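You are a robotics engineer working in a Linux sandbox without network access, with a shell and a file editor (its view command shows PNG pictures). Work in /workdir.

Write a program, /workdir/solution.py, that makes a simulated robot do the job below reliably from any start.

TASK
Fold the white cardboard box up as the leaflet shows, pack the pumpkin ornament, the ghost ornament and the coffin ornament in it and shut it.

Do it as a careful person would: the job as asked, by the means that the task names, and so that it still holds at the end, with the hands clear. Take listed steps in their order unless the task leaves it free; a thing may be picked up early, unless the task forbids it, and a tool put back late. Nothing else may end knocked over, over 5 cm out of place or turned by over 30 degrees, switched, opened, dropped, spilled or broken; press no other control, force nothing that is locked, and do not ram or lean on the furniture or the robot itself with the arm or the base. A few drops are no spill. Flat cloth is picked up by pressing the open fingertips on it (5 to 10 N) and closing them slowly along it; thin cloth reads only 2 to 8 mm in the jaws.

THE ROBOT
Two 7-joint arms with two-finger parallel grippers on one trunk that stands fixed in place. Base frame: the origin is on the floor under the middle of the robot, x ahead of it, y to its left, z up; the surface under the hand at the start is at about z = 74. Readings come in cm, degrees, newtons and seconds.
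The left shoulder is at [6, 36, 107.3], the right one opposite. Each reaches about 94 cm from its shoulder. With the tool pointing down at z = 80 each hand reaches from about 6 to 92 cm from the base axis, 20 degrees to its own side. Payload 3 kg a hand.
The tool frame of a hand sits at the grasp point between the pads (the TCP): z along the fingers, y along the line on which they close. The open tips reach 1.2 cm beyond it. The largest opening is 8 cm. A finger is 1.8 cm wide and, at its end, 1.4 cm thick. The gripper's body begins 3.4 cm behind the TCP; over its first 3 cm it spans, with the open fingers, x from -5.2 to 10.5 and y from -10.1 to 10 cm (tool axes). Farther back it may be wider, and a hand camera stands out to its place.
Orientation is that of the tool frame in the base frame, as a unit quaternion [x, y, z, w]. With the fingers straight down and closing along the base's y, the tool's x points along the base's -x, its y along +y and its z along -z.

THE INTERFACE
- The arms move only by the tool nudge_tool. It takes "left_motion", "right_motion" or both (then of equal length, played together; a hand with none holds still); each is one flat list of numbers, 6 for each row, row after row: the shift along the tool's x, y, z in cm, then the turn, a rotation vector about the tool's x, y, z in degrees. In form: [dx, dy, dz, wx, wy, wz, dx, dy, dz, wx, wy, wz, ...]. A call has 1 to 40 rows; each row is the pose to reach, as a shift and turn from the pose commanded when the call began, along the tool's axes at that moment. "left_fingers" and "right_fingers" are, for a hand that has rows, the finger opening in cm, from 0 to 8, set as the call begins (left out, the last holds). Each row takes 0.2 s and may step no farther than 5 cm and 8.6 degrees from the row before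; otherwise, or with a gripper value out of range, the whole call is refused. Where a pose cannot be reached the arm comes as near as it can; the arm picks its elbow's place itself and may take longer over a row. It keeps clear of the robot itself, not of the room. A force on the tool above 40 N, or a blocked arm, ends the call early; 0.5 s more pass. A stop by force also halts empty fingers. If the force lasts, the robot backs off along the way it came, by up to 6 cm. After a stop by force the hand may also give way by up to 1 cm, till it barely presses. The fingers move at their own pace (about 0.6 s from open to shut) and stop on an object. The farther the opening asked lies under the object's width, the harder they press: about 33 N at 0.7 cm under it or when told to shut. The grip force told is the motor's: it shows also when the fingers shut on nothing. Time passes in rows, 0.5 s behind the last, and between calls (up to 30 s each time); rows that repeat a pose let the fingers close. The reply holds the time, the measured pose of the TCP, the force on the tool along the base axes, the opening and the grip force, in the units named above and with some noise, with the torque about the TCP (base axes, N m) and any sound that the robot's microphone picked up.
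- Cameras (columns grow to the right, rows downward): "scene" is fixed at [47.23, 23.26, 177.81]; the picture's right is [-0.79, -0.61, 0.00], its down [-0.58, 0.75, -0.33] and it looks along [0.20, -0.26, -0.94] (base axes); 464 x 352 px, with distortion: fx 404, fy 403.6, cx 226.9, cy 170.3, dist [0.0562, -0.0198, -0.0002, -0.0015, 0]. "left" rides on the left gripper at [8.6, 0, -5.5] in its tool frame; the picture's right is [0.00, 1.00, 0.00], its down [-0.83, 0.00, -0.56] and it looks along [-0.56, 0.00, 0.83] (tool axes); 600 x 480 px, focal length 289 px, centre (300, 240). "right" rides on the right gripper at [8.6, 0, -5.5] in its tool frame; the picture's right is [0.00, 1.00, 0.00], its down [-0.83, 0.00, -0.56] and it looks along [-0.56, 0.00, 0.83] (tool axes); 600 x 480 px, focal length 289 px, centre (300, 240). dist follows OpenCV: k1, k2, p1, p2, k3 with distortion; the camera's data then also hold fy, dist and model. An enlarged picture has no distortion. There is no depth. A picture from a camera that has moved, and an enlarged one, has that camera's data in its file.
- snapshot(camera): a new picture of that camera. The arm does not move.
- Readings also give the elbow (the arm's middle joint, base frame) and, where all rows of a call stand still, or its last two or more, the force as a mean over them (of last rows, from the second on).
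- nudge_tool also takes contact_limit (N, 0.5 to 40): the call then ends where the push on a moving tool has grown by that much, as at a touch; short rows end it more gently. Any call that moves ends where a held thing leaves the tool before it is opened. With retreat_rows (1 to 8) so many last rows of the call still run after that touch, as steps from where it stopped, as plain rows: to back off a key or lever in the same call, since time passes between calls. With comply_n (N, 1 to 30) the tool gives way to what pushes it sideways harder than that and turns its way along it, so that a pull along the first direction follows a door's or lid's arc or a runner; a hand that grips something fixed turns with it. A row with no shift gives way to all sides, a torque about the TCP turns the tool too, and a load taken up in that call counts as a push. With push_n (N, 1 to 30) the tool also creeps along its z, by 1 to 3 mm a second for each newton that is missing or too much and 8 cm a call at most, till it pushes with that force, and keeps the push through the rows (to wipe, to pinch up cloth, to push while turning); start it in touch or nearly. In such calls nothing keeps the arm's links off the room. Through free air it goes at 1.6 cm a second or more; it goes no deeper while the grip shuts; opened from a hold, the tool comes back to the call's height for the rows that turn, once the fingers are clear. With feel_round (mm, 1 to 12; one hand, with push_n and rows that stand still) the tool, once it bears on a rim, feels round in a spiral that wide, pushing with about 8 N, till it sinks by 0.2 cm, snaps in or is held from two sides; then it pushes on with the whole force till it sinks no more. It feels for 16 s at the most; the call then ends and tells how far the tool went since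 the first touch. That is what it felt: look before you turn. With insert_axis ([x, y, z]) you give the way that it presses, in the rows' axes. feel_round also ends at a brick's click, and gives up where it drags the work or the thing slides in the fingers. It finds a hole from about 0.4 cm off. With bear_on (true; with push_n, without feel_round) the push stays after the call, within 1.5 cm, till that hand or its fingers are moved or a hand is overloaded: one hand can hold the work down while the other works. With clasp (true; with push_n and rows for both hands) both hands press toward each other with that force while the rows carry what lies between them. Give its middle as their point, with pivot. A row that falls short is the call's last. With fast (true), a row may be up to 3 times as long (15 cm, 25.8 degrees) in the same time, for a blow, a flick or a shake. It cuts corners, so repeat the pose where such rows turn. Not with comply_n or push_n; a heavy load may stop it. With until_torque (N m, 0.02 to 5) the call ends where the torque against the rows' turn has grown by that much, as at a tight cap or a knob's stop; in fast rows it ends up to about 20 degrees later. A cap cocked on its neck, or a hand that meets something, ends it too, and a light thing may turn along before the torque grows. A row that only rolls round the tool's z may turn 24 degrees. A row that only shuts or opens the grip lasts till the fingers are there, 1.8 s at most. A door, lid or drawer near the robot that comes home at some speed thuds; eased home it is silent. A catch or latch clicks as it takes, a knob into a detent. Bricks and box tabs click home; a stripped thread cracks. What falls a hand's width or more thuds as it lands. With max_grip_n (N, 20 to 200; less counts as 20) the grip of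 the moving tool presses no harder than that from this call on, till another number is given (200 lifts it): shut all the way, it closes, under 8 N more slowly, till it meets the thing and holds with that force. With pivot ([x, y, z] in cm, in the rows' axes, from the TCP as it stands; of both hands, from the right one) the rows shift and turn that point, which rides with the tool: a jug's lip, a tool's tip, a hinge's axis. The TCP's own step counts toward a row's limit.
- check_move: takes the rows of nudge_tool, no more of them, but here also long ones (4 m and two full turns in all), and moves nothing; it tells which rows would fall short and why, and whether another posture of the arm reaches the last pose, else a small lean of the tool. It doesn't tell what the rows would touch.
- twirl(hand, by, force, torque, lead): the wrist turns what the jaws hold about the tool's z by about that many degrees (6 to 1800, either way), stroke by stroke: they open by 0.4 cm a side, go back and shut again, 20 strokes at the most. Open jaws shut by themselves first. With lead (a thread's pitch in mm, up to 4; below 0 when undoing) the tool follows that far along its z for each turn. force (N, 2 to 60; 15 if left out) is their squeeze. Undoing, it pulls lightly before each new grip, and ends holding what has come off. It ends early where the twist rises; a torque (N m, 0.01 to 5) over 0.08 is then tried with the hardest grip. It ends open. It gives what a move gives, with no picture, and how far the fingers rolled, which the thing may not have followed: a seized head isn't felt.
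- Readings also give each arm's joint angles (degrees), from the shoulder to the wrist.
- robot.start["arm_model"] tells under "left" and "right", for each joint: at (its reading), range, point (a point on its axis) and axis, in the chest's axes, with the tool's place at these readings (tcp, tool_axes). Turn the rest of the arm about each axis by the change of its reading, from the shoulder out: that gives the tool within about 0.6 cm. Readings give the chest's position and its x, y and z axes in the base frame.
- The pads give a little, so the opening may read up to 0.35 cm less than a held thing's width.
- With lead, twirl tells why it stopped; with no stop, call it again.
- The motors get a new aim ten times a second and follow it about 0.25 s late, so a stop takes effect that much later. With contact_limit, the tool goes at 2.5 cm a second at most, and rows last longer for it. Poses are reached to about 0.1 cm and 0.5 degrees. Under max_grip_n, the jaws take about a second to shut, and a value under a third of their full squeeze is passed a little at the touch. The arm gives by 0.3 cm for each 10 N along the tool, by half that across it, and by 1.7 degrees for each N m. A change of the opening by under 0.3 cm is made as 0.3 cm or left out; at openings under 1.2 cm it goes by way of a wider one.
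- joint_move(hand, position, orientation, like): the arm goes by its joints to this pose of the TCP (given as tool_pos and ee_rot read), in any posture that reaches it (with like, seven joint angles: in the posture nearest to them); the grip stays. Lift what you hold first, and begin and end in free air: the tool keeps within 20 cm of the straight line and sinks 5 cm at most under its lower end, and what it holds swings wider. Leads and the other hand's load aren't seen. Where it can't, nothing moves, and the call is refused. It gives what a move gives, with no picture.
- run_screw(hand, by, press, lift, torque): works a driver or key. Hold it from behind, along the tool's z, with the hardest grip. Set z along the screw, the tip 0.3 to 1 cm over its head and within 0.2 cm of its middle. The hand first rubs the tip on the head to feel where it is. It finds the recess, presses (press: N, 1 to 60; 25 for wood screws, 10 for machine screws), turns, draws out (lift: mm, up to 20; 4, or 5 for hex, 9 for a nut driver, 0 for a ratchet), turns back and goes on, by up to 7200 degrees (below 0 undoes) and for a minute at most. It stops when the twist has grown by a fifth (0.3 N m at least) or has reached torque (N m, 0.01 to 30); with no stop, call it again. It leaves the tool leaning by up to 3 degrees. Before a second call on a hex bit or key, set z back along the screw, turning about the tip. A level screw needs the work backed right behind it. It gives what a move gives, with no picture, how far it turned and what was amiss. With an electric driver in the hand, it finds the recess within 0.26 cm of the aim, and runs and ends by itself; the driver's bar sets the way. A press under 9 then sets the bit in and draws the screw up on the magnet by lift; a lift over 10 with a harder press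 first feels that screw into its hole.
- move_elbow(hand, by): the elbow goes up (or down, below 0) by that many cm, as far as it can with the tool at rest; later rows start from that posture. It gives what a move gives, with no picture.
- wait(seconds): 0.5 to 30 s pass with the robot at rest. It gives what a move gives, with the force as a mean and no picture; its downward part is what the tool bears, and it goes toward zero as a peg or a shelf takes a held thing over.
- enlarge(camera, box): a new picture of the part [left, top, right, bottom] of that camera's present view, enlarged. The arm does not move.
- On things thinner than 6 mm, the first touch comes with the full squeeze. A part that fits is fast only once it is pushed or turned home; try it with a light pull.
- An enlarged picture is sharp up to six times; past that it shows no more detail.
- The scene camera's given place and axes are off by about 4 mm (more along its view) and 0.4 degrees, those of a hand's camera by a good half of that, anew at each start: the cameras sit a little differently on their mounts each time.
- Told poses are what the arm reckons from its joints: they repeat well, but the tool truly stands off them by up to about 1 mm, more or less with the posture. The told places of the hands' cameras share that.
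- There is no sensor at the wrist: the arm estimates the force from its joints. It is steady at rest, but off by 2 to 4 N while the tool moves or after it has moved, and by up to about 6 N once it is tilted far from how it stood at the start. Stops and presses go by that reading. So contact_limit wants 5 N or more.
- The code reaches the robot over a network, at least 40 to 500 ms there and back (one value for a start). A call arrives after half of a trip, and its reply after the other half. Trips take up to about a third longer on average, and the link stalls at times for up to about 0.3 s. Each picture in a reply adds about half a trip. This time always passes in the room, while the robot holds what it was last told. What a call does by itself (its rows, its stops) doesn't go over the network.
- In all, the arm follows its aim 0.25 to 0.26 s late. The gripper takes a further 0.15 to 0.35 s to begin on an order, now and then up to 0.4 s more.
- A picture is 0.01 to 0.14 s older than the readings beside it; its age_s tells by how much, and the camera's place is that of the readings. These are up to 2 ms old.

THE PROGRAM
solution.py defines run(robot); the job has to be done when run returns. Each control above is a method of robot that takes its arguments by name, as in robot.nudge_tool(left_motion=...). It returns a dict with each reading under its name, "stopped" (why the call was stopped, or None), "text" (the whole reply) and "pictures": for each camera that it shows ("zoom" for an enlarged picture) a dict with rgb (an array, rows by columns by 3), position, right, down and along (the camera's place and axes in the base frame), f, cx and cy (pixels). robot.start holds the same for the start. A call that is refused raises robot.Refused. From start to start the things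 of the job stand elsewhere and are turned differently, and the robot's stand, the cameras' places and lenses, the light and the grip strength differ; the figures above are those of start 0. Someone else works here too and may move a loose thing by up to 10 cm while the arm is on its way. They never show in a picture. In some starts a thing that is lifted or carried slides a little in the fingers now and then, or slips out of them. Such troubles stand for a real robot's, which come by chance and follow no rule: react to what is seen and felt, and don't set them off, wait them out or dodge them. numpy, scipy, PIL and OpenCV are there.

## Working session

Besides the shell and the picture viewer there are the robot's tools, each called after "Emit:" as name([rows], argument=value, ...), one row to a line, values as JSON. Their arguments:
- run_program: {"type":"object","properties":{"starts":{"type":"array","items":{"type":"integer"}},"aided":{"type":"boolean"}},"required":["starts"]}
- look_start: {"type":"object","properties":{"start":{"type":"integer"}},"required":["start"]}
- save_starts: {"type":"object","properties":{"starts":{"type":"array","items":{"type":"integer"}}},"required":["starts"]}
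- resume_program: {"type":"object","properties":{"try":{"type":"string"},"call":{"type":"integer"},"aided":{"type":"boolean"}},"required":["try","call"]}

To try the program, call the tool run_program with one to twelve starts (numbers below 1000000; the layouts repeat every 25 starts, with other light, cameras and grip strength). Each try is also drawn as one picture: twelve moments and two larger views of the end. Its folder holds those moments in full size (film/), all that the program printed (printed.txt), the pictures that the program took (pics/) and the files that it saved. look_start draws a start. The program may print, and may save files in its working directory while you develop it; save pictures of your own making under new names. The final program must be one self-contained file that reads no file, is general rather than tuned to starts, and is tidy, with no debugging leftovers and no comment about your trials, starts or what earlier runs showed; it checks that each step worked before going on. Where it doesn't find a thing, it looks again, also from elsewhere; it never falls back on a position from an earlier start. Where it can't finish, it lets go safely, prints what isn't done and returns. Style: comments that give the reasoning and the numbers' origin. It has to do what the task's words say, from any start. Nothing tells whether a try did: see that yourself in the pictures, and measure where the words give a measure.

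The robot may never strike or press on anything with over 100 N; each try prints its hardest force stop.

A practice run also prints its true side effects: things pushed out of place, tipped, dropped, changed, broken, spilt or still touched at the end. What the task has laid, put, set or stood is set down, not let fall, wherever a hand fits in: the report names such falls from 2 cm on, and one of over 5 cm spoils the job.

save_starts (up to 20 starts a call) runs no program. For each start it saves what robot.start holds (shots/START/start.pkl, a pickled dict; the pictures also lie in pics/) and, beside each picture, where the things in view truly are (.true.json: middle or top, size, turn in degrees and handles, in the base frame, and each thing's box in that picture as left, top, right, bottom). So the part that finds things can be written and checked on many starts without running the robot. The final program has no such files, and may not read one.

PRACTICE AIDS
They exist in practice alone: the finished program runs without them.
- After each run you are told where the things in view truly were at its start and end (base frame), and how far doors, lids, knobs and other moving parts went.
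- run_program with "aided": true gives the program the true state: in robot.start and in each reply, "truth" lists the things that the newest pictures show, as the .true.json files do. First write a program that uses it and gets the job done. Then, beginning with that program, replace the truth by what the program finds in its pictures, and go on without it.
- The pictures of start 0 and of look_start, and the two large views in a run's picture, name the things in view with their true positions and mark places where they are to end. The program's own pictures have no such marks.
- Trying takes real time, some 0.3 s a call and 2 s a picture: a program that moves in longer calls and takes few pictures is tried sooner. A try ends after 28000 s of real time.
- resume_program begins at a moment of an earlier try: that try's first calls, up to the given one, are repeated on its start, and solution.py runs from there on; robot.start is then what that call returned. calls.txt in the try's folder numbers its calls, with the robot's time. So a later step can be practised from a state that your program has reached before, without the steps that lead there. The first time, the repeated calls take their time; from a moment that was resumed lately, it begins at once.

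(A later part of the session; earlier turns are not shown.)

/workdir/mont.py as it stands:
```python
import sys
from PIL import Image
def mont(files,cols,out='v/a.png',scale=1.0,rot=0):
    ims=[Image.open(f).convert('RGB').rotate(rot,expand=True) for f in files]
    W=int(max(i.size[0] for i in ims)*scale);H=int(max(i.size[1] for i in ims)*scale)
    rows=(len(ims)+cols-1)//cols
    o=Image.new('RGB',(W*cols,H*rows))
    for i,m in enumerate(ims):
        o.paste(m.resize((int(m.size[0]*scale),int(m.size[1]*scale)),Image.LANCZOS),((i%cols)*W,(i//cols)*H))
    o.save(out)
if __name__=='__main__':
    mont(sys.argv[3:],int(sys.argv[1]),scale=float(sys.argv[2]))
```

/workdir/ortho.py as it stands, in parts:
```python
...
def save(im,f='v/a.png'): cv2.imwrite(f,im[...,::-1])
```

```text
truly, parts that move: white cardboard box lid flap turns from 90 (shut) to 0 (open) degrees: 0 at the start, 0 to 109 on the way, 83.5 at the end; white cardboard box right side turns from 90 (shut) to 0 (open) degrees: -0 at the start, -0 to 140.7 on the way, 89.6 at the end; white cardboard box right back ear turns from 90 (shut) to 0 (open) degrees: 0 at the start, -9.6 to 159 on the way, 89.5 at the end; white cardboard box back wall turns from 90 (shut) to 0 (open) degrees: -0 at the start, -0.4 to 90.5 on the way, 87.6 at the end; white cardboard box right front ear turns from 90 (shut) to 0 (open) degrees: -0 at the start, -9.3 to 156.8 on the way, 89.6 at the end; white cardboard box left lid wing turns from 90 (shut) to 0 (open) degrees: 0 at the start, 0 to 162.3 on the way, 95 at the end; white cardboard box wall top turns from 90 (shut) to 0 (open) degrees: -0 at the start, -0 to 89.2 on the way, 89.2 at the end; white cardboard box lid turns from 90 (shut) to 0 (open) degrees: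 0 at the start, -3.4 to 94.7 on the way, 94.6 at the end
The box is folded, packed and shut.

start 314: the program ran to its end; ended at 1239 s after 630 calls; force stops 0; side effects: none; picture: runs/090_start314/film.png
truly, at the start (base frame, cm): white cardboard box middle [65.5, 20.1, 74.1], turned 170.0 degrees; pumpkin ornament middle [63.8, -20.9, 75.8], turned -84.0 degrees; white cardboard box inside top [65.5, 19.9, 74.3], turned 170.0 degrees; ghost ornament middle [72.4, -20.0, 75.8], turned -84.0 degrees; coffin ornament middle [81.1, -19.1, 75.8], turned -84.0 degrees; white cardboard box right front ear middle [57.6, 32.5, 74.1], turned to -0.0 degrees (shut 90.0, open 0.0); white cardboard box front wall middle [67.5, 30.5, 74.1], turned to -0.0 degrees (shut 90.0, open 0.0); white cardboard box wall top middle [68.0, 33.3, 74.1], turned to -0.0 degrees (shut 90.0, open 0.0); white cardboard box right side middle [55.6, 21.9, 74.1], turned to -0.0 degrees (shut 90.0, open 0.0); white cardboard box inner wall middle [68.5, 36.0, 74.1], turned to 0.0 degrees (shut 90.0, open 0.0); white cardboard box lid flap middle [60.0, -9.8, 74.1], turned to 0.0 degrees (shut 90.0, open 0.0); ornament board middle [72.4, -20.0, 74.4], turned -84.0 degrees; white cardboard box left front ear middle [77.4, 28.8, 74.1], turned to -0.0 degrees (shut 90.0, open 0.0); white cardboard box right back ear middle [53.7, 11.5, 74.1], turned to 0.0 degrees (shut 90.0, open 0.0); white cardboard box left side middle [75.5, 18.2, 74.1], turned to -0.0 degrees (shut 90.0, open 0.0); white cardboard box back wall middle [63.6, 9.6, 74.1], turned to -0.0 degrees (shut 90.0, open 0.0)
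truly, at the end (base frame, cm): white cardboard box middle [59.3, 17.4, 74.1], turned -179.0 degrees; pumpkin ornament middle [62.5, 15.6, 75.2], turned -91.0 degrees; white cardboard box inside top [59.3, 17.3, 74.3], turned -179.0 degrees; ghost ornament middle [56.0, 14.8, 75.2], turned -87.0 degrees; coffin ornament middle [57.7, 20.2, 75.2], turned 7.0 degrees; white cardboard box wall top middle [59.2, 25.3, 79.0], turned to 91.4 degrees (shut 90.0, open 0.0); white cardboard box front wall middle [59.2, 25.6, 76.6], turned to 89.5 degrees (shut 90.0, open 0.0); white cardboard box inner wall middle [59.2, 24.9, 76.6], turned to 89.1 degrees (shut 90.0, open 0.0); white cardboard box right side middle [51.7, 17.3, 76.6], turned to 89.5 degrees (shut 90.0, open 0.0); white cardboard box right lid wing middle [52.3, 16.9, 76.9], turned to 95.1 degrees (shut 90.0, open 0.0); white cardboard box lid middle [59.3, 16.7, 78.8], turned to 94.0 degrees (shut 90.0, open 0.0); folded orange t-shirt middle [70.6, 54.5, 77.1], turned -89.0 degrees; white cardboard box right back ear middle [54.5, 9.5, 76.6], turned to 89.4 degrees (shut 90.0, open 0.0); folded orange t-shirt middle [71.6, 54.9, 75.0], turned -91.0 degrees; white cardboard box left lid wing middle [66.4, 17.1, 76.9], turned to 94.1 degrees (shut 90.0, open 0.0); white cardboard box left side middle [67.0, 17.5, 76.6], turned to 89.5 degrees (shut 90.0, open 0.0)
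truly, parts that move: white cardboard box right front ear turns from 90 (shut) to 0 (open) degrees: -0 at the start, -17 to 160.8 on the way, 89.6 at the end; white cardboard box front wall turns from 90 (shut) to 0 (open) degrees: -0 at the start, -0 to 90.6 on the way, 89.5 at the end; white cardboard box wall top turns from 90 (shut) to 0 (open) degrees: -0 at the start, -0 to 97.5 on the way, 91.4 at the end; white cardboard box right side turns from 90 (shut) to 0 (open) degrees: -0 at the start, -0 to 144 on the way, 89.5 at the end; white cardboard box inner wall turns from 90 (shut) to 0 (open) degrees: 0 at the start, 0 to 105.8 on the way, 89.1 at the end; white cardboard box lid flap turns from 90 (shut) to 0 (open) degrees: 0 at the start, 0 to 109.9 on the way, 84.2 at the end; white cardboard box left front ear turns from 90 (shut) to 0 (open) degrees: -0 at the start, -10.8 to 155.6 on the way, 89.6 at the end; white cardboard box right back ear turns from 90 (shut) to 0 (open) degrees: 0 at the start, -17.3 to 157 on the way, 89.4 at the end
The box is folded, packed and shut.

start 315: the program ran to its end; ended at 1303 s after 634 calls; force stops 0; side effects: none; picture: runs/090_start315/film.png
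truly, at the start (base frame, cm): white cardboard box middle [65.0, 12.5, 74.1], turned 157.0 degrees; pumpkin ornament middle [60.4, -24.2, 75.8], turned -86.0 degrees; white cardboard box inside top [64.9, 12.4, 74.3], turned 157.0 degrees; ghost ornament middle [69.0, -23.6, 75.8], turned -86.0 degrees; coffin ornament middle [77.8, -23.0, 75.8], turned -86.0 degrees; white cardboard box right side middle [55.7, 16.6, 74.1], turned to -0.0 degrees (shut 90.0, open 0.0); white cardboard box right front ear middle [60.0, 26.4, 74.1], turned to -0.0 degrees (shut 90.0, open 0.0); white cardboard box right back ear middle [51.5, 6.9, 74.1], turned to 0.0 degrees (shut 90.0, open 0.0); white cardboard box front wall middle [69.2, 22.3, 74.1], turned to -0.0 degrees (shut 90.0, open 0.0); white cardboard box wall top middle [70.3, 24.8, 74.1], turned to -0.0 degrees (shut 90.0, open 0.0); white cardboard box back wall middle [60.7, 2.8, 74.1], turned to -0.0 degrees (shut 90.0, open 0.0); white cardboard box inner wall middle [71.4, 27.4, 74.1], turned to 0.0 degrees (shut 90.0, open 0.0); white cardboard box right lid wing middle [48.2, -3.2, 74.1], turned to 0.0 degrees (shut 90.0, open 0.0); pumpkin lid middle [78.6, -36.5, 77.7], turned -90.0 degrees; ornament board middle [69.0, -23.6, 74.4], turned -86.0 degrees; white cardboard box left side middle [74.2, 8.5, 74.1], turned to -0.0 degrees (shut 90.0, open 0.0)
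truly, at the end (base frame, cm): white cardboard box middle [62.7, 14.0, 74.1], turned -180.0 degrees; pumpkin ornament middle [65.8, 11.9, 75.2], turned -94.0 degrees; white cardboard box inside top [62.7, 13.8, 74.3], turned -180.0 degrees; ghost ornament middle [59.5, 11.5, 75.2], turned -90.0 degrees; coffin ornament middle [61.0, 16.7, 75.2], turned 0.0 degrees; white cardboard box wall top middle [62.7, 21.8, 79.0], turned to 91.2 degrees (shut 90.0, open 0.0); white cardboard box front wall middle [62.7, 22.2, 76.6], turned to 89.5 degrees (shut 90.0, open 0.0); white cardboard box inner wall middle [62.7, 21.5, 76.6], turned to 89.3 degrees (shut 90.0, open 0.0); white cardboard box lid flap middle [62.7, 21.0, 76.6], turned to 83.9 degrees (shut 90.0, open 0.0); white cardboard box right side middle [55.0, 13.9, 76.6], turned to 89.5 degrees (shut 90.0, open 0.0); white cardboard box right lid wing middle [55.7, 13.5, 76.9], turned to 95.0 degrees (shut 90.0, open 0.0); folded orange t-shirt middle [70.6, 54.6, 77.1], turned -89.0 degrees; white cardboard box lid middle [62.7, 13.3, 78.8], turned to 94.3 degrees (shut 90.0, open 0.0); folded orange t-shirt middle [71.6, 55.0, 75.0], turned -91.0 degrees; ornament board middle [69.0, -23.6, 74.4], turned -86.0 degrees
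truly, parts that move: white cardboard box right side turns from 90 (shut) to 0 (open) degrees: -0 at the start, -0 to 144.3 on the way, 89.5 at the end; white cardboard box right front ear turns from 90 (shut) to 0 (open) degrees: -0 at the start, -17.8 to 160.2 on the way, 89.6 at the end; white cardboard box right back ear turns from 90 (shut) to 0 (open) degrees: 0 at the start, -18.1 to 161.4 on the way, 89.4 at the end; white cardboard box front wall turns from 90 (shut) to 0 (open) degrees: -0 at the start, -0 to 90.6 on the way, 89.5 at the end; white cardboard box wall top turns from 90 (shut) to 0 (open) degrees: -0 at the start, -0 to 97.5 on the way, 91.2 at the end; white cardboard box back wall turns from 90 (shut) to 0 (open) degrees: -0 at the start, -1.8 to 90.5 on the way, 87.6 at the end; white cardboard box inner wall turns from 90 (shut) to 0 (open) degrees: 0 at the start, 0 to 106 on the way, 89.3 at the end; white cardboard box right lid wing turns from 90 (shut) to 0 (open) degrees: 0 at the start, 0 to 162.6 on the way, 95 at the end
The box is folded, packed and shut.

start 316: the program ran to its end; ended at 1311 s after 631 calls; force stops 0; side effects: none; picture: runs/090_start316/film.png
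truly, at the start (base frame, cm): white cardboard box middle [68.6, 11.3, 74.1], turned 147.0 degrees; pumpkin ornament middle [81.3, -22.3, 75.8], turned 97.0 degrees; white cardboard box inside top [68.5, 11.1, 74.3], turned 147.0 degrees; ghost ornament middle [72.8, -23.3, 75.8], turned 97.0 degrees; coffin ornament middle [64.0, -24.3, 75.8], turned 97.0 degrees; white cardboard box right side middle [60.2, 16.8, 74.1], turned to -0.0 degrees (shut 90.0, open 0.0); white cardboard box right front ear middle [66.0, 25.8, 74.1], turned to -0.0 degrees (shut 90.0, open 0.0); white cardboard box right back ear middle [54.4, 7.9, 74.1], turned to 0.0 degrees (shut 90.0, open 0.0); white cardboard box front wall middle [74.4, 20.2, 74.1], turned to -0.0 degrees (shut 90.0, open 0.0); white cardboard box wall top middle [76.0, 22.5, 74.1], turned to -0.0 degrees (shut 90.0, open 0.0); white cardboard box inner wall middle [77.5, 24.8, 74.1], turned to 0.0 degrees (shut 90.0, open 0.0); white cardboard box back wall middle [62.8, 2.4, 74.1], turned to -0.0 degrees (shut 90.0, open 0.0); white cardboard box lid flap middle [52.1, -14.2, 74.1], turned to 0.0 degrees (shut 90.0, open 0.0); white cardboard box left side middle [77.1, 5.8, 74.1], turned to -0.0 degrees (shut 90.0, open 0.0); white cardboard box right lid wing middle [49.5, -1.4, 74.1], turned to 0.0 degrees (shut 90.0, open 0.0); ornament board middle [72.8, -23.3, 74.4], turned 97.0 degrees
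truly, at the end (base frame, cm): white cardboard box middle [62.3, 14.2, 74.1], turned -180.0 degrees; pumpkin ornament middle [65.4, 12.3, 75.2], turned 89.0 degrees; white cardboard box inside top [62.3, 14.0, 74.3], turned -180.0 degrees; ghost ornament middle [59.0, 12.0, 75.2], turned 88.0 degrees; coffin ornament middle [60.3, 17.4, 75.2], turned -176.0 degrees; white cardboard box wall top middle [62.3, 22.1, 79.0], turned to 92.2 degrees (shut 90.0, open 0.0); white cardboard box front wall middle [62.3, 22.4, 76.6], turned to 89.5 degrees (shut 90.0, open 0.0); white cardboard box inner wall middle [62.3, 21.7, 76.6], turned to 88.3 degrees (shut 90.0, open 0.0); white cardboard box right side middle [54.6, 14.2, 76.6], turned to 89.5 degrees (shut 90.0, open 0.0); white cardboard box right lid wing middle [55.3, 13.8, 76.9], turned to 94.7 degrees (shut 90.0, open 0.0); folded orange t-shirt middle [70.6, 54.5, 77.1], turned -89.0 degrees; white cardboard box lid middle [62.3, 13.5, 78.8], turned to 94.1 degrees (shut 90.0, open 0.0); folded orange t-shirt middle [71.6, 54.9, 75.0], turned -91.0 degrees
truly, parts that move: white cardboard box right side turns from 90 (shut) to 0 (open) degrees: -0 at the start, -0 to 142.7 on the way, 89.5 at the end; white cardboard box right front ear turns from 90 (shut) to 0 (open) degrees: -0 at the start, -13.5 to 159.5 on the way, 89.6 at the end; white cardboard box right back ear turns from 90 (shut) to 0 (open) degrees: 0 at the start, -13.7 to 157.2 on the way, 89.4 at the end; white cardboard box front wall turns from 90 (shut) to 0 (open) degrees: -0 at the start, -0 to 90.6 on the way, 89.5 at the end; white cardboard box wall top turns from 90 (shut) to 0 (open) degrees: -0 at the start, -0 to 97.5 on the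 way, 92.2 at the end; white cardboard box inner wall turns from 90 (shut) to 0 (open) degrees: 0 at the start, 0 to 105.5 on the way, 88.3 at the end; white cardboard box back wall turns from 90 (shut) to 0 (open) degrees: -0 at the start, -0.1 to 90.5 on the way, 87.6 at the end; white cardboard box lid flap turns from 90 (shut) to 0 (open) degrees: 0 at the start, 0 to 111.2 on the way, 84.1 at the end
The box is folded, packed and shut.

start 317: the program ran to its end; ended at 1262 s after 644 calls; force stops 0; side effects: none; picture: runs/090_start317/film.png
truly, at the start (base frame, cm): white cardboard box middle [64.8, 13.9, 74.1], turned -149.0 degrees; pumpkin ornament middle [78.5, -32.6, 75.8], turned 77.0 degrees; white cardboard box inside top [64.9, 13.7, 74.3], turned -149.0 degrees; ghost ornament middle [70.1, -30.7, 75.8], turned 77.0 degrees; coffin ornament middle [61.6, -28.7, 75.8], turned 77.0 degrees; white cardboard box front wall middle [59.2, 22.9, 74.1], turned to -0.0 degrees (shut 90.0, open 0.0); white cardboard box wall top middle [57.8, 25.3, 74.1], turned to -0.0 degrees (shut 90.0, open 0.0); ornament board middle [70.1, -30.7, 74.4], turned 77.0 degrees; white cardboard box inner wall middle [56.3, 27.7, 74.1], turned to 0.0 degrees (shut 90.0, open 0.0); white cardboard box left front ear middle [67.8, 28.3, 74.1], turned to -0.0 degrees (shut 90.0, open 0.0); white cardboard box left side middle [73.4, 19.2, 74.1], turned to -0.0 degrees (shut 90.0, open 0.0); white cardboard box right front ear middle [50.5, 17.8, 74.1], turned to -0.0 degrees (shut 90.0, open 0.0); white cardboard box right side middle [56.1, 8.6, 74.1], turned to -0.0 degrees (shut 90.0, open 0.0); white cardboard box back wall middle [70.3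, 4.8, 74.1], turned to -0.0 degrees (shut 90.0, open 0.0); pumpkin lid middle [78.6, -46.5, 77.7], turned -90.0 degrees; white cardboard box left back ear middle [78.9, 10.1, 74.1], turned to 0.0 degrees (shut 90.0, open 0.0)
truly, at the end (base frame, cm): white cardboard box middle [63.5, 9.2, 74.1], turned -179.0 degrees; pumpkin ornament middle [66.7, 7.4, 75.2], turned 94.0 degrees; white cardboard box inside top [63.5, 9.1, 74.3], turned -179.0 degrees; ghost ornament middle [60.4, 6.9, 75.2], turned 90.0 degrees; coffin ornament middle [61.8, 12.0, 75.2], turned 180.0 degrees; folded orange t-shirt middle [70.6, 44.6, 77.1], turned -89.0 degrees; white cardboard box wall top middle [63.4, 17.1, 79.1], turned to 89.2 degrees (shut 90.0, open 0.0); folded orange t-shirt middle [71.6, 45.0, 75.0], turned -91.0 degrees; white cardboard box front wall middle [63.4, 17.4, 76.6], turned to 89.5 degrees (shut 90.0, open 0.0); ornament board middle [70.1, -30.7, 74.4], turned 77.0 degrees; white cardboard box inner wall middle [63.4, 16.8, 76.6], turned to 91.3 degrees (shut 90.0, open 0.0); white cardboard box right side middle [55.8, 9.1, 76.6], turned to 89.6 degrees (shut 90.0, open 0.0); white cardboard box right lid wing middle [56.4, 8.7, 76.9], turned to 94.2 degrees (shut 90.0, open 0.0)
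truly, parts that move: white cardboard box front wall turns from 90 (shut) to 0 (open) degrees: -0 at the start, -0.1 to 90.6 on the way, 89.5 at the end; white cardboard box wall top turns from 90 (shut) to 0 (open) degrees: -0 at the start, -0 to 89.2 on the way, 89.2 at the end; white cardboard box inner wall turns from 90 (shut) to 0 (open) degrees: 0 at the start, 0 to 110.6 on the way, 91.3 at the end; white cardboard box left front ear turns from 90 (shut) to 0 (open) degrees: -0 at the start, -11.5 to 156.2 on the way, 89.6 at the end; white cardboard box left side turns from 90 (shut) to 0 (open) degrees: -0 at the start, -0 to 141.8 on the way, 89.6 at the end; white cardboard box right front ear turns from 90 (shut) to 0 (open) degrees: -0 at the start, -18.6 to 158.7 on the way, 89.6 at the end; white cardboard box right side turns from 90 (shut) to 0 (open) degrees: -0 at the start, -0 to 144.6 on the way, 89.6 at the end; white cardboard box back wall turns from 90 (shut) to 0 (open) degrees: -0 at the start, -0.5 to 90.5 on the way, 87.6 at the end
The box is folded, packed and shut.

start 320: the program ran to its end; ended at 1202 s after 626 calls; force stops 0; side effects: none; picture: runs/090_start320/film.png
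truly, at the start (base frame, cm): white cardboard box middle [68.1, 6.1, 74.1], turned 43.0 degrees; pumpkin ornament middle [78.6, -20.7, 75.8], turned 91.0 degrees; white cardboard box inside top [68.0, 6.2, 74.3], turned 43.0 degrees; ghost ornament middle [70.0, -20.9, 75.8], turned 91.0 degrees; coffin ornament middle [61.2, -21.0, 75.8], turned 91.0 degrees; white cardboard box lid middle [53.9, 21.2, 74.1], turned to -0.0 degrees (shut 90.0, open 0.0); white cardboard box back wall middle [60.8, 13.8, 74.1], turned to -0.0 degrees (shut 90.0, open 0.0); white cardboard box right lid wing middle [60.3, 27.6, 74.1], turned to 0.0 degrees (shut 90.0, open 0.0); white cardboard box right back ear middle [68.2, 20.7, 74.1], turned to 0.0 degrees (shut 90.0, open 0.0); white cardboard box left lid wing middle [47.1, 15.2, 74.1], turned to 0.0 degrees (shut 90.0, open 0.0); white cardboard box left back ear middle [53.5, 6.9, 74.1], turned to 0.0 degrees (shut 90.0, open 0.0); white cardboard box lid flap middle [47.3, 28.2, 74.1], turned to -0.0 degrees (shut 90.0, open 0.0); white cardboard box right side middle [75.5, 13.0, 74.1], turned to -0.0 degrees (shut 90.0, open 0.0); ornament board middle [70.0, -20.9, 74.4], turned 91.0 degrees; white cardboard box left side middle [60.7, -0.9, 74.1], turned to 0.0 degrees (shut 90.0, open 0.0); white cardboard box left front ear middle [68.1, -8.7, 74.1], turned to -0.0 degrees (shut 90.0, open 0.0)
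truly, at the end (base frame, cm): white cardboard box middle [63.6, -3.3, 74.1], turned 1.0 degrees; white cardboard box inside top [63.6, -3.1, 74.3], turned 1.0 degrees; folded orange t-shirt middle [70.6, 54.6, 77.1], turned -89.0 degrees; folded orange t-shirt middle [71.6, 55.0, 75.0], turned -91.0 degrees; white cardboard box wall top middle [63.7, -11.1, 79.1], turned to 90.1 degrees (shut 90.0, open 0.0)
truly, parts that move: white cardboard box lid turns from 90 (shut) to 0 (open) degrees: -0 at the start, -3.3 to 94.5 on the way, 94.5 at the end; white cardboard box back wall turns from 90 (shut) to 0 (open) degrees: -0 at the start, -0.5 to 90.5 on the way, 87.6 at the end; white cardboard box right lid wing turns from 90 (shut) to 0 (open) degrees: 0 at the start, 0 to 162.8 on the way, 94.6 at the end; white cardboard box right back ear turns from 90 (shut) to 0 (open) degrees: 0 at the start, -11.9 to 158.1 on the way, 89.4 at the end; white cardboard box left lid wing turns from 90 (shut) to 0 (open) degrees: 0 at the start, 0 to 162.8 on the way, 94.6 at the end; white cardboard box left back ear turns from 90 (shut) to 0 (open) degrees: 0 at the start, -13.7 to 158.4 on the way, 89.4 at the end; white cardboard box lid flap turns from 90 (shut) to 0 (open) degrees: -0 at the start, -0 to 110.3 on the way, 83.6 at the end; white cardboard box right side turns from 90 (shut) to 0 (open) degrees: -0 at the start, -0 to 141.8 on the way, 89.6 at the end
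The box is folded, packed and shut.

start 321: the program ran to its end; ended at 1168 s after 637 calls; force stops 0; side effects: none; picture: runs/090_start321/film.png
truly, at the start (base frame, cm): white cardboard box middle [62.7, 15.2, 74.1], turned 159.0 degrees; pumpkin ornament middle [58.3, -27.6, 75.8], turned -72.0 degrees; white cardboard box inside top [62.6, 15.0, 74.3], turned 159.0 degrees; ghost ornament middle [66.5, -24.9, 75.8], turned -72.0 degrees; coffin ornament middle [74.9, -22.1, 75.8], turned -72.0 degrees; white cardboard box front wall middle [66.4, 25.1, 74.1], turned to -0.0 degrees (shut 90.0, open 0.0); white cardboard box wall top middle [67.4, 27.7, 74.1], turned to -0.0 degrees (shut 90.0, open 0.0); white cardboard box inner wall middle [68.4, 30.3, 74.1], turned to -0.0 degrees (shut 90.0, open 0.0); white cardboard box right front ear middle [57.0, 28.8, 74.1], turned to -0.0 degrees (shut 90.0, open 0.0); white cardboard box left front ear middle [75.9, 21.7, 74.1], turned to -0.0 degrees (shut 90.0, open 0.0); white cardboard box right side middle [53.2, 18.8, 74.1], turned to -0.0 degrees (shut 90.0, open 0.0); white cardboard box left side middle [72.1, 11.6, 74.1], turned to -0.0 degrees (shut 90.0, open 0.0); white cardboard box lid flap middle [51.9, -13.2, 74.1], turned to 0.0 degrees (shut 90.0, open 0.0); white cardboard box back wall middle [58.9, 5.2, 74.1], turned to -0.0 degrees (shut 90.0, open 0.0); ornament board middle [66.5, -24.9, 74.4], turned -72.0 degrees; white cardboard box right back ear middle [49.5, 8.9, 74.1], turned to 0.0 degrees (shut 90.0, open 0.0)
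truly, at the end (base frame, cm): white cardboard box middle [61.5, 15.2, 74.1], turned -180.0 degrees; pumpkin ornament middle [64.9, 13.1, 75.2], turned -91.0 degrees; white cardboard box inside top [61.5, 15.0, 74.3], turned -180.0 degrees; ghost ornament middle [58.2, 12.7, 75.2], turned -90.0 degrees; coffin ornament middle [59.8, 18.1, 75.2], turned 1.0 degrees; white cardboard box wall top middle [61.4, 23.0, 79.1], turned to 89.7 degrees (shut 90.0, open 0.0); white cardboard box front wall middle [61.4, 23.4, 76.6], turned to 89.5 degrees (shut 90.0, open 0.0); white cardboard box inner wall middle [61.4, 22.7, 76.6], turned to 90.8 degrees (shut 90.0, open 0.0); white cardboard box right side middle [53.8, 15.1, 76.6], turned to 89.4 degrees (shut 90.0, open 0.0); white cardboard box right lid wing middle [54.4, 14.8, 76.9], turned to 95.0 degrees (shut 90.0, open 0.0); folded orange t-shirt middle [70.6, 49.6, 77.1], turned -89.0 degrees; white cardboard box lid middle [61.5, 14.5, 78.8], turned to 93.4 degrees (shut 90.0, open 0.0); ornament board middle [66.5, -24.9, 74.4], turned -72.0 degrees; folded orange t-shirt middle [71.6, 50.0, 75.0], turned -91.0 degrees
truly, parts that move: white cardboard box front wall turns from 90 (shut) to 0 (open) degrees: -0 at the start, -0 to 90.5 on the way, 89.5 at the end; white cardboard box wall top turns from 90 (shut) to 0 (open) degrees: -0 at the start, -0 to 89.7 on the way, 89.7 at the end; white cardboard box inner wall turns from 90 (shut) to 0 (open) degrees: -0 at the start, -0 to 107.5 on the way, 90.8 at the end; white cardboard box right front ear turns from 90 (shut) to 0 (open) degrees: -0 at the start, -16.6 to 158.6 on the way, 89.6 at the end; white cardboard box left front ear turns from 90 (shut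) to 0 (open) degrees: -0 at the start, -12.2 to 158.1 on the way, 89.6 at the end; white cardboard box right side turns from 90 (shut) to 0 (open) degrees: -0 at the start, -0 to 143.8 on the way, 89.4 at the end; white cardboard box left side turns from 90 (shut) to 0 (open) degrees: -0 at the start, -0 to 142.1 on the way, 89.4 at the end; white cardboard box lid flap turns from 90 (shut) to 0 (open) degrees: 0 at the start, 0 to 108 on the way, 84.9 at the end
The box is folded, packed and shut.
```

```bash
cd /workdir && cmp solution.py final_090.py && echo same && ls runs/090_start320/film | tr '\n' ' '; echo; ls runs/090_start310/pics | grep png | tail -32 | tr '\n' ' '; echo; ls runs/090_start311/pics | grep png | tail -32 | tr '\n' ' '; echo; ls runs/090_start320/pics | grep png | tail -16 | tr '\n' ' '; echo; cat /tmp/mont.py
```

```text
same
00_0s.png 01_36s.png 02_79s.png 03_118s.png 04_193s.png 05_274s.png 06_426s.png 07_588s.png 08_725s.png 09_861s.png 10_1065s.png 11_1202s.png 
295_left.png 333_left.png 355_left.png 378_left.png 382_right.png 402_left.png 406_right.png 420_right.png 463_right.png 486_right.png 501_left.png 506_right.png 510_right.png 522_left.png 538_right.png 544_right.png 548_right.png 560_left.png 575_right.png 581_right.png 585_right.png 610_left.png 617_right.png 625_left.png 632_right.png 641_right.png 645_right.png 657_left.png 673_right.png 678_left.png 735_right.png 751_right.png 
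297_left.png 328_left.png 351_left.png 374_left.png 378_right.png 398_left.png 402_right.png 416_right.png 457_right.png 480_right.png 496_left.png 501_right.png 505_right.png 517_left.png 533_right.png 539_right.png 543_right.png 555_left.png 571_right.png 577_right.png 582_right.png 606_left.png 614_right.png 621_left.png 628_right.png 637_right.png 641_right.png 653_left.png 669_right.png 674_left.png 730_right.png 746_right.png 
486_left.png 493_right.png 497_right.png 508_left.png 525_right.png 531_right.png 535_right.png 546_left.png 563_right.png 569_right.png 573_right.png 584_left.png 601_right.png 606_right.png 661_left.png 679_left.png 
import glob, json, os, numpy as np
from PIL import Image, ImageDraw
runs = sorted(glob.glob('/workdir/runs/067_*'))
tiles=[]
for r in runs:
    js = sorted(glob.glob(r+'/pics/*_right.json'))
    steep=[]
    for j in js:
        d=json.load(open(j))
        if d['along'][2]<-0.8 and d['position'][2]<95: steep.append(j)
    allp = sorted(glob.glob(r+'/pics/*.png'))
    for p in (steep[-1].replace('.json','.png'), allp[-1]):
        im=Image.open(p).convert('RGB').crop((130,0,470,330))
        ImageDraw.Draw(im).text((4,4), os.path.basename(r)[4:]+' '+os.path.basename(p), fill=(255,255,0))
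        tiles.append(im)
W=6
M=Image.new('RGB',(340*W,330*((len(tiles)+W-1)//W)))
for i,t in enumerate(tiles): M.paste(t,(340*(i%W),330*(i//W)))
os.makedirs('/workdir/v',exist_ok=True)
M.save('/workdir/v/a.png')
```

```bash
cd /workdir && sed -i 's/067_/090_/' /tmp/mont.py && python3 /tmp/mont.py && python3 - <<'E'
from PIL import Image, ImageDraw
L=[('310',n) for n in ('581','585','641','645')]+[('311',n) for n in ('577','582','637','641')]
M=Image.new('RGB',(4*420,2*330))
for i,(s,n) in enumerate(L):
    im=Image.open(f'runs/090_start{s}/pics/{n}_right.png').convert('RGB').crop((90,0,510,330)); ImageDraw.Draw(im).text((4,4),s+' '+n,fill=(255,255,0)); M.paste(im,(420*(i%4),330*(i//4)))
M.save('v/b.png')
E
```

```text
(no output)
```

View /workdir/v/a.png

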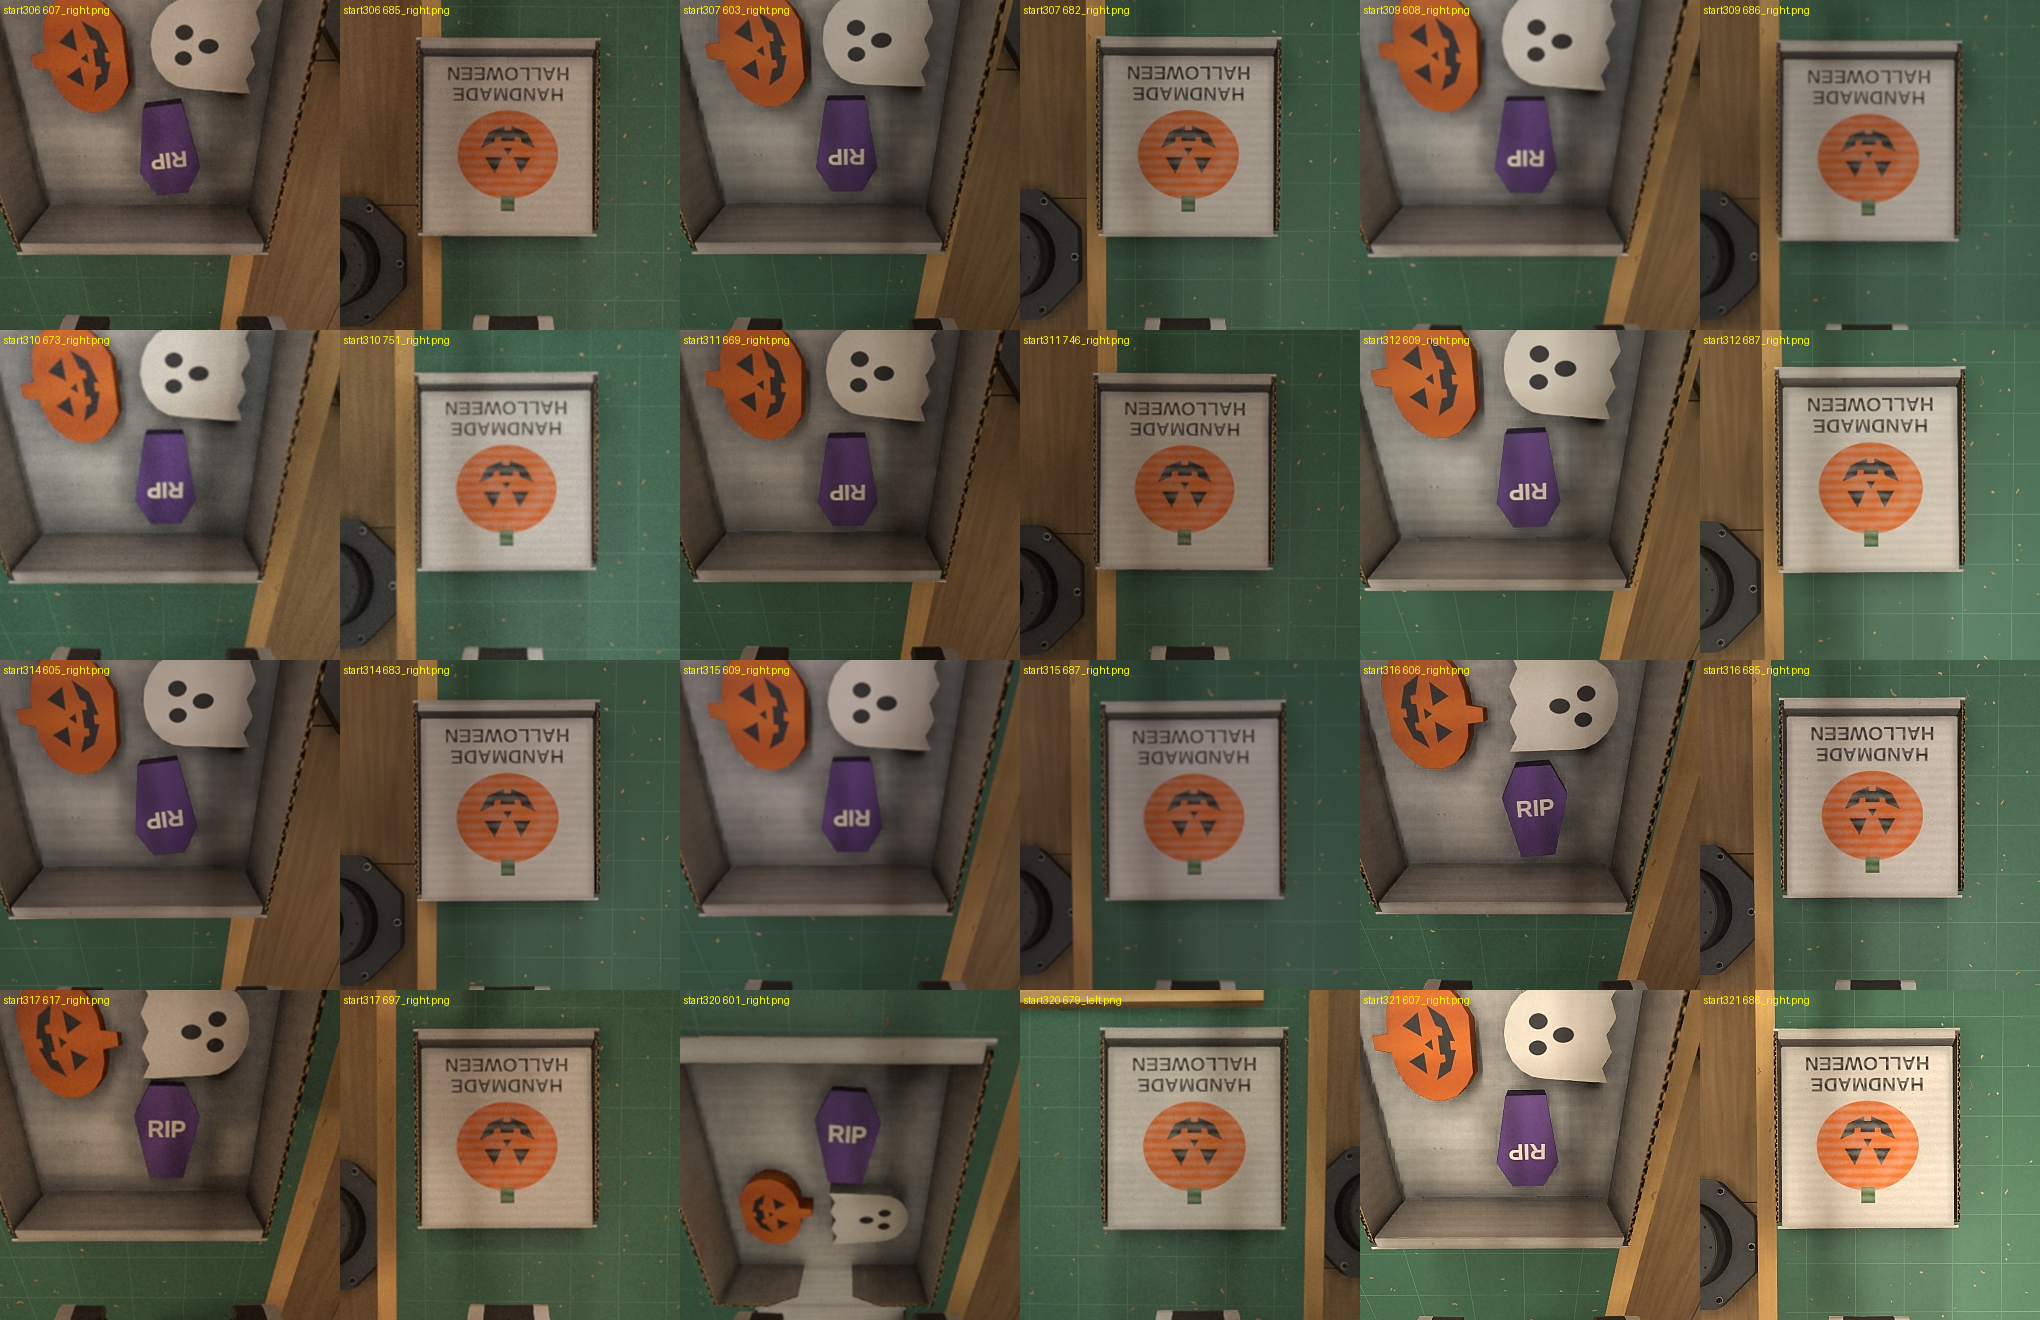

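View /workdir/v/b.png

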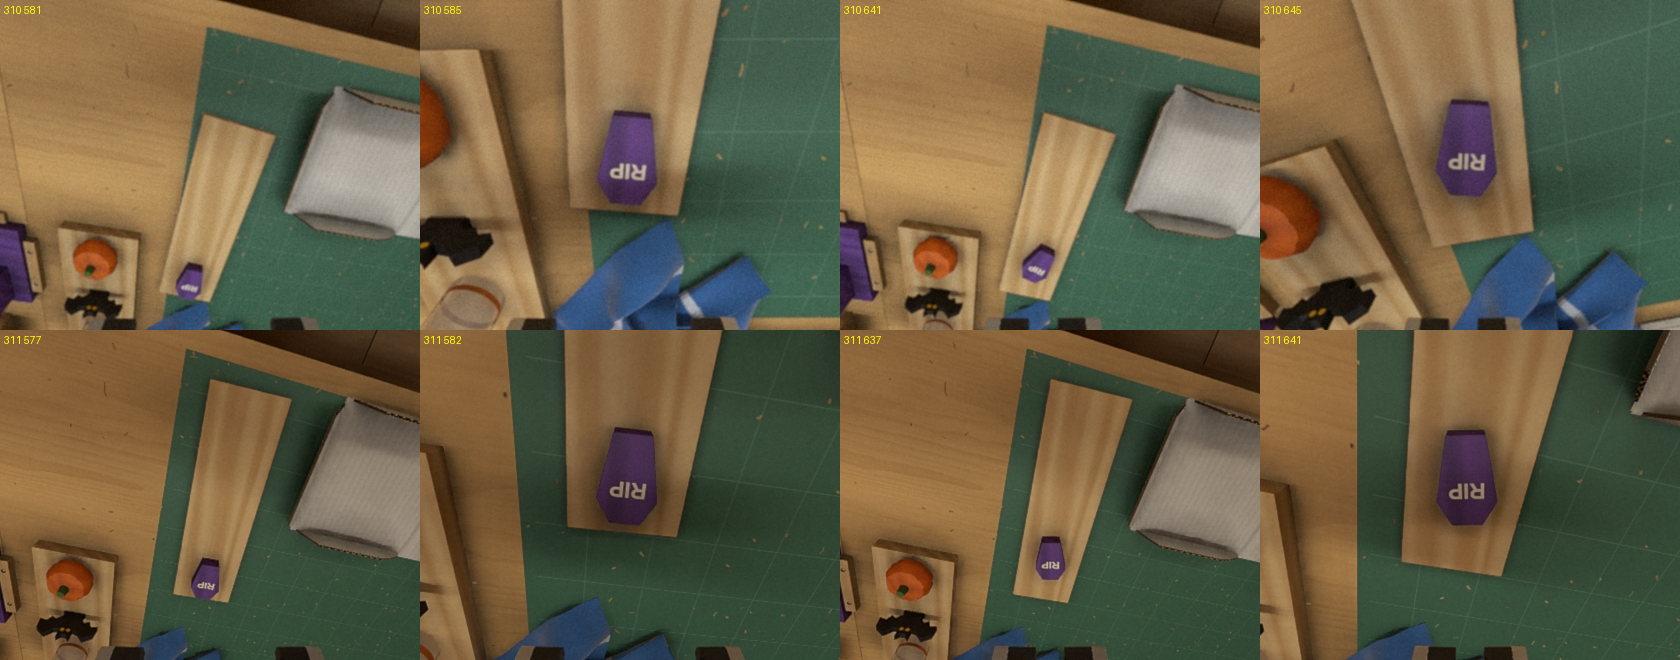

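Emit:
run_program(starts=[300,301,302,303,304,305,308,318,319,322,323,324])

```text
start 300: the program ran to its end; ended at 1218 s after 640 calls; force stops 0; side effects: none; picture: runs/091_start300/film.png
truly, at the start (base frame, cm): white cardboard box middle [75.0, 21.7, 74.1], turned 157.0 degrees; pumpkin ornament middle [61.0, -20.5, 75.8], turned -94.0 degrees; white cardboard box inside top [74.9, 21.6, 74.3], turned 157.0 degrees; ghost ornament middle [69.5, -21.1, 75.8], turned -94.0 degrees; coffin ornament middle [78.3, -21.7, 75.8], turned -94.0 degrees; white cardboard box right back ear middle [61.5, 16.0, 74.1], turned to 0.0 degrees (shut 90.0, open 0.0); white cardboard box right side middle [65.7, 25.7, 74.1], turned to -0.0 degrees (shut 90.0, open 0.0); ornament board middle [69.5, -21.1, 74.4], turned -94.0 degrees; white cardboard box lid flap middle [63.0, -6.2, 74.1], turned to 0.0 degrees (shut 90.0, open 0.0); white cardboard box right lid wing middle [58.3, 6.0, 74.1], turned to 0.0 degrees (shut 90.0, open 0.0); white cardboard box back wall middle [70.8, 12.0, 74.1], turned to -0.0 degrees (shut 90.0, open 0.0); white cardboard box right front ear middle [70.0, 35.6, 74.1], turned to -0.0 degrees (shut 90.0, open 0.0); white cardboard box lid middle [66.8, 2.7, 74.1], turned to 0.0 degrees (shut 90.0, open 0.0); white cardboard box front wall middle [79.2, 31.5, 74.1], turned to -0.0 degrees (shut 90.0, open 0.0); pumpkin lid middle [78.6, -36.5, 77.7], turned -90.0 degrees; white cardboard box left lid wing middle [75.0, -1.2, 74.1], turned to 0.0 degrees (shut 90.0, open 0.0)
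truly, at the end (base frame, cm): white cardboard box middle [59.7, 16.9, 74.1], turned 180.0 degrees; pumpkin ornament middle [63.2, 15.1, 75.2], turned -86.0 degrees; white cardboard box inside top [59.7, 16.8, 74.3], turned 180.0 degrees; ghost ornament middle [56.5, 14.6, 75.2], turned -90.0 degrees; coffin ornament middle [58.1, 20.0, 75.2], turned 3.0 degrees; white cardboard box wall top middle [59.8, 24.8, 79.1], turned to 89.2 degrees (shut 90.0, open 0.0); white cardboard box front wall middle [59.8, 25.1, 76.6], turned to 89.5 degrees (shut 90.0, open 0.0); white cardboard box inner wall middle [59.8, 24.5, 76.6], turned to 91.3 degrees (shut 90.0, open 0.0); white cardboard box right side middle [52.1, 17.0, 76.6], turned to 89.6 degrees (shut 90.0, open 0.0); white cardboard box right lid wing middle [52.7, 16.5, 76.9], turned to 94.4 degrees (shut 90.0, open 0.0); white cardboard box lid middle [59.7, 16.2, 78.8], turned to 94.5 degrees (shut 90.0, open 0.0); folded orange t-shirt middle [70.6, 54.6, 77.1], turned -89.0 degrees; white cardboard box right back ear middle [54.8, 9.1, 76.6], turned to 89.4 degrees (shut 90.0, open 0.0); folded orange t-shirt middle [71.6, 55.0, 75.0], turned -91.0 degrees; white cardboard box left lid wing middle [66.8, 16.4, 76.9], turned to 93.4 degrees (shut 90.0, open 0.0); white cardboard box left side middle [67.4, 16.9, 76.6], turned to 89.6 degrees (shut 90.0, open 0.0)
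truly, parts that move: white cardboard box right back ear turns from 90 (shut) to 0 (open) degrees: 0 at the start, -13.4 to 159 on the way, 89.4 at the end; white cardboard box right side turns from 90 (shut) to 0 (open) degrees: -0 at the start, -0 to 142.5 on the way, 89.6 at the end; white cardboard box lid flap turns from 90 (shut) to 0 (open) degrees: 0 at the start, 0 to 109.3 on the way, 83.7 at the end; white cardboard box right lid wing turns from 90 (shut) to 0 (open) degrees: 0 at the start, 0 to 162.3 on the way, 94.4 at the end; white cardboard box back wall turns from 90 (shut) to 0 (open) degrees: -0 at the start, -1.7 to 90.5 on the way, 87.6 at the end; white cardboard box right front ear turns from 90 (shut) to 0 (open) degrees: -0 at the start, -13.2 to 158.8 on the way, 89.6 at the end; white cardboard box lid turns from 90 (shut) to 0 (open) degrees: 0 at the start, -3.3 to 94.6 on the way, 94.5 at the end; white cardboard box front wall turns from 90 (shut) to 0 (open) degrees: -0 at the start, -0 to 90.6 on the way, 89.5 at the end
The box is folded, packed and shut.

start 301: the program ran to its end; ended at 1445 s after 641 calls; force stops 0; side effects: none; picture: runs/091_start301/film.png
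truly, at the start (base frame, cm): white cardboard box middle [73.7, 24.6, 74.1], turned 161.0 degrees; pumpkin ornament middle [60.8, -23.4, 75.8], turned -72.0 degrees; white cardboard box inside top [73.7, 24.4, 74.3], turned 161.0 degrees; ghost ornament middle [69.0, -20.7, 75.8], turned -72.0 degrees; coffin ornament middle [77.4, -18.0, 75.8], turned -72.0 degrees; white cardboard box right back ear middle [60.7, 17.8, 74.1], turned to 0.0 degrees (shut 90.0, open 0.0); white cardboard box right side middle [64.1, 27.9, 74.1], turned to -0.0 degrees (shut 90.0, open 0.0); white cardboard box right lid wing middle [58.3, 7.6, 74.1], turned to 0.0 degrees (shut 90.0, open 0.0); white cardboard box back wall middle [70.3, 14.5, 74.1], turned to -0.0 degrees (shut 90.0, open 0.0); white cardboard box right front ear middle [67.7, 38.0, 74.1], turned to -0.0 degrees (shut 90.0, open 0.0); ornament board middle [69.0, -20.7, 74.4], turned -72.0 degrees; white cardboard box lid middle [67.0, 5.0, 74.1], turned to 0.0 degrees (shut 90.0, open 0.0); white cardboard box front wall middle [77.2, 34.6, 74.1], turned to -0.0 degrees (shut 90.0, open 0.0); white cardboard box lid flap middle [63.8, -4.1, 74.1], turned to 0.0 degrees (shut 90.0, open 0.0); white cardboard box left back ear middle [79.8, 11.3, 74.1], turned to 0.0 degrees (shut 90.0, open 0.0); white cardboard box wall top middle [78.1, 37.2, 74.1], turned to -0.0 degrees (shut 90.0, open 0.0)
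truly, at the end (base frame, cm): white cardboard box middle [59.1, 18.2, 74.1], turned -180.0 degrees; pumpkin ornament middle [62.3, 16.2, 75.2], turned -91.0 degrees; white cardboard box inside top [59.1, 18.0, 74.3], turned -180.0 degrees; ghost ornament middle [55.9, 15.7, 75.2], turned -92.0 degrees; coffin ornament middle [57.3, 21.3, 75.2], turned 1.0 degrees; white cardboard box wall top middle [59.0, 26.0, 79.0], turned to 90.6 degrees (shut 90.0, open 0.0); white cardboard box front wall middle [59.0, 26.3, 76.6], turned to 89.5 degrees (shut 90.0, open 0.0); white cardboard box inner wall middle [59.0, 25.7, 76.6], turned to 89.9 degrees (shut 90.0, open 0.0); white cardboard box lid flap middle [59.0, 25.2, 76.6], turned to 83.9 degrees (shut 90.0, open 0.0); white cardboard box right side middle [51.4, 18.1, 76.6], turned to 89.5 degrees (shut 90.0, open 0.0); white cardboard box right lid wing middle [52.0, 17.7, 76.9], turned to 93.8 degrees (shut 90.0, open 0.0); white cardboard box lid middle [59.1, 17.5, 78.8], turned to 94.3 degrees (shut 90.0, open 0.0); folded orange t-shirt middle [70.6, 54.6, 77.1], turned -89.0 degrees; white cardboard box right back ear middle [54.1, 10.3, 76.6], turned to 89.5 degrees (shut 90.0, open 0.0); white cardboard box left lid wing middle [66.1, 17.7, 76.9], turned to 93.7 degrees (shut 90.0, open 0.0); white cardboard box left side middle [66.7, 18.2, 76.6], turned to 89.5 degrees (shut 90.0, open 0.0)
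truly, parts that move: white cardboard box right back ear turns from 90 (shut) to 0 (open) degrees: 0 at the start, -12 to 159.5 on the way, 89.5 at the end; white cardboard box right side turns from 90 (shut) to 0 (open) degrees: -0 at the start, -0 to 141.8 on the way, 89.5 at the end; white cardboard box right lid wing turns from 90 (shut) to 0 (open) degrees: 0 at the start, 0 to 162 on the way, 93.8 at the end; white cardboard box back wall turns from 90 (shut) to 0 (open) degrees: -0 at the start, -0.7 to 90.5 on the way, 87.6 at the end; white cardboard box right front ear turns from 90 (shut) to 0 (open) degrees: -0 at the start, -11.7 to 159 on the way, 89.6 at the end; white cardboard box lid turns from 90 (shut) to 0 (open) degrees: 0 at the start, -3.2 to 94.3 on the way, 94.3 at the end; white cardboard box front wall turns from 90 (shut) to 0 (open) degrees: -0 at the start, -0 to 90.6 on the way, 89.5 at the end; white cardboard box lid flap turns from 90 (shut) to 0 (open) degrees: 0 at the start, 0 to 110.1 on the way, 83.9 at the end
The box is folded, packed and shut.

start 302: the program ran to its end; ended at 1214 s after 632 calls; force stops 0; side effects: none; picture: runs/091_start302/film.png
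truly, at the start (base frame, cm): white cardboard box middle [69.1, 23.2, 74.1], turned -180.0 degrees; pumpkin ornament middle [58.4, -17.4, 75.8], turned -107.0 degrees; white cardboard box inside top [69.1, 23.1, 74.3], turned -180.0 degrees; ghost ornament middle [66.6, -19.9, 75.8], turned -107.0 degrees; coffin ornament middle [75.0, -22.4, 75.8], turned -107.0 degrees; white cardboard box right side middle [58.9, 23.2, 74.1], turned to -0.0 degrees (shut 90.0, open 0.0); white cardboard box right back ear middle [59.0, 12.7, 74.1], turned to 0.0 degrees (shut 90.0, open 0.0); white cardboard box right front ear middle [58.9, 34.0, 74.1], turned to -0.0 degrees (shut 90.0, open 0.0); white cardboard box back wall middle [69.1, 12.6, 74.1], turned to -0.0 degrees (shut 90.0, open 0.0); white cardboard box front wall middle [69.0, 33.9, 74.1], turned to -0.0 degrees (shut 90.0, open 0.0); white cardboard box wall top middle [69.0, 36.7, 74.1], turned to -0.0 degrees (shut 90.0, open 0.0); white cardboard box left side middle [79.2, 23.2, 74.1], turned to -0.0 degrees (shut 90.0, open 0.0); white cardboard box inner wall middle [69.0, 39.4, 74.1], turned to 0.0 degrees (shut 90.0, open 0.0); white cardboard box right lid wing middle [60.0, 2.2, 74.1], turned to 0.0 degrees (shut 90.0, open 0.0); white cardboard box left back ear middle [79.2, 12.7, 74.1], turned to 0.0 degrees (shut 90.0, open 0.0); white cardboard box lid middle [69.1, 2.5, 74.1], turned to 0.0 degrees (shut 90.0, open 0.0)
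truly, at the end (base frame, cm): white cardboard box middle [58.8, 20.5, 74.1], turned -180.0 degrees; pumpkin ornament middle [61.9, 18.5, 75.2], turned -87.0 degrees; white cardboard box inside top [58.8, 20.3, 74.3], turned -180.0 degrees; ghost ornament middle [55.4, 18.0, 75.2], turned -90.0 degrees; coffin ornament middle [57.2, 23.0, 75.2], turned 2.0 degrees; white cardboard box wall top middle [58.8, 28.3, 79.0], turned to 91.6 degrees (shut 90.0, open 0.0); white cardboard box front wall middle [58.8, 28.6, 76.6], turned to 89.5 degrees (shut 90.0, open 0.0); white cardboard box right side middle [51.1, 20.5, 76.6], turned to 89.5 degrees (shut 90.0, open 0.0); white cardboard box inner wall middle [58.8, 28.0, 76.6], turned to 88.9 degrees (shut 90.0, open 0.0); white cardboard box right lid wing middle [51.8, 20.0, 76.9], turned to 94.8 degrees (shut 90.0, open 0.0); white cardboard box lid middle [58.8, 19.8, 78.8], turned to 94.3 degrees (shut 90.0, open 0.0); white cardboard box right back ear middle [53.9, 12.6, 76.6], turned to 89.4 degrees (shut 90.0, open 0.0); folded orange t-shirt middle [70.6, 54.5, 77.1], turned -89.0 degrees; white cardboard box left lid wing middle [65.8, 20.0, 76.9], turned to 95.1 degrees (shut 90.0, open 0.0); white cardboard box left side middle [66.5, 20.5, 76.6], turned to 89.5 degrees (shut 90.0, open 0.0); white cardboard box back wall middle [58.8, 12.2, 76.6], turned to 87.6 degrees (shut 90.0, open 0.0)
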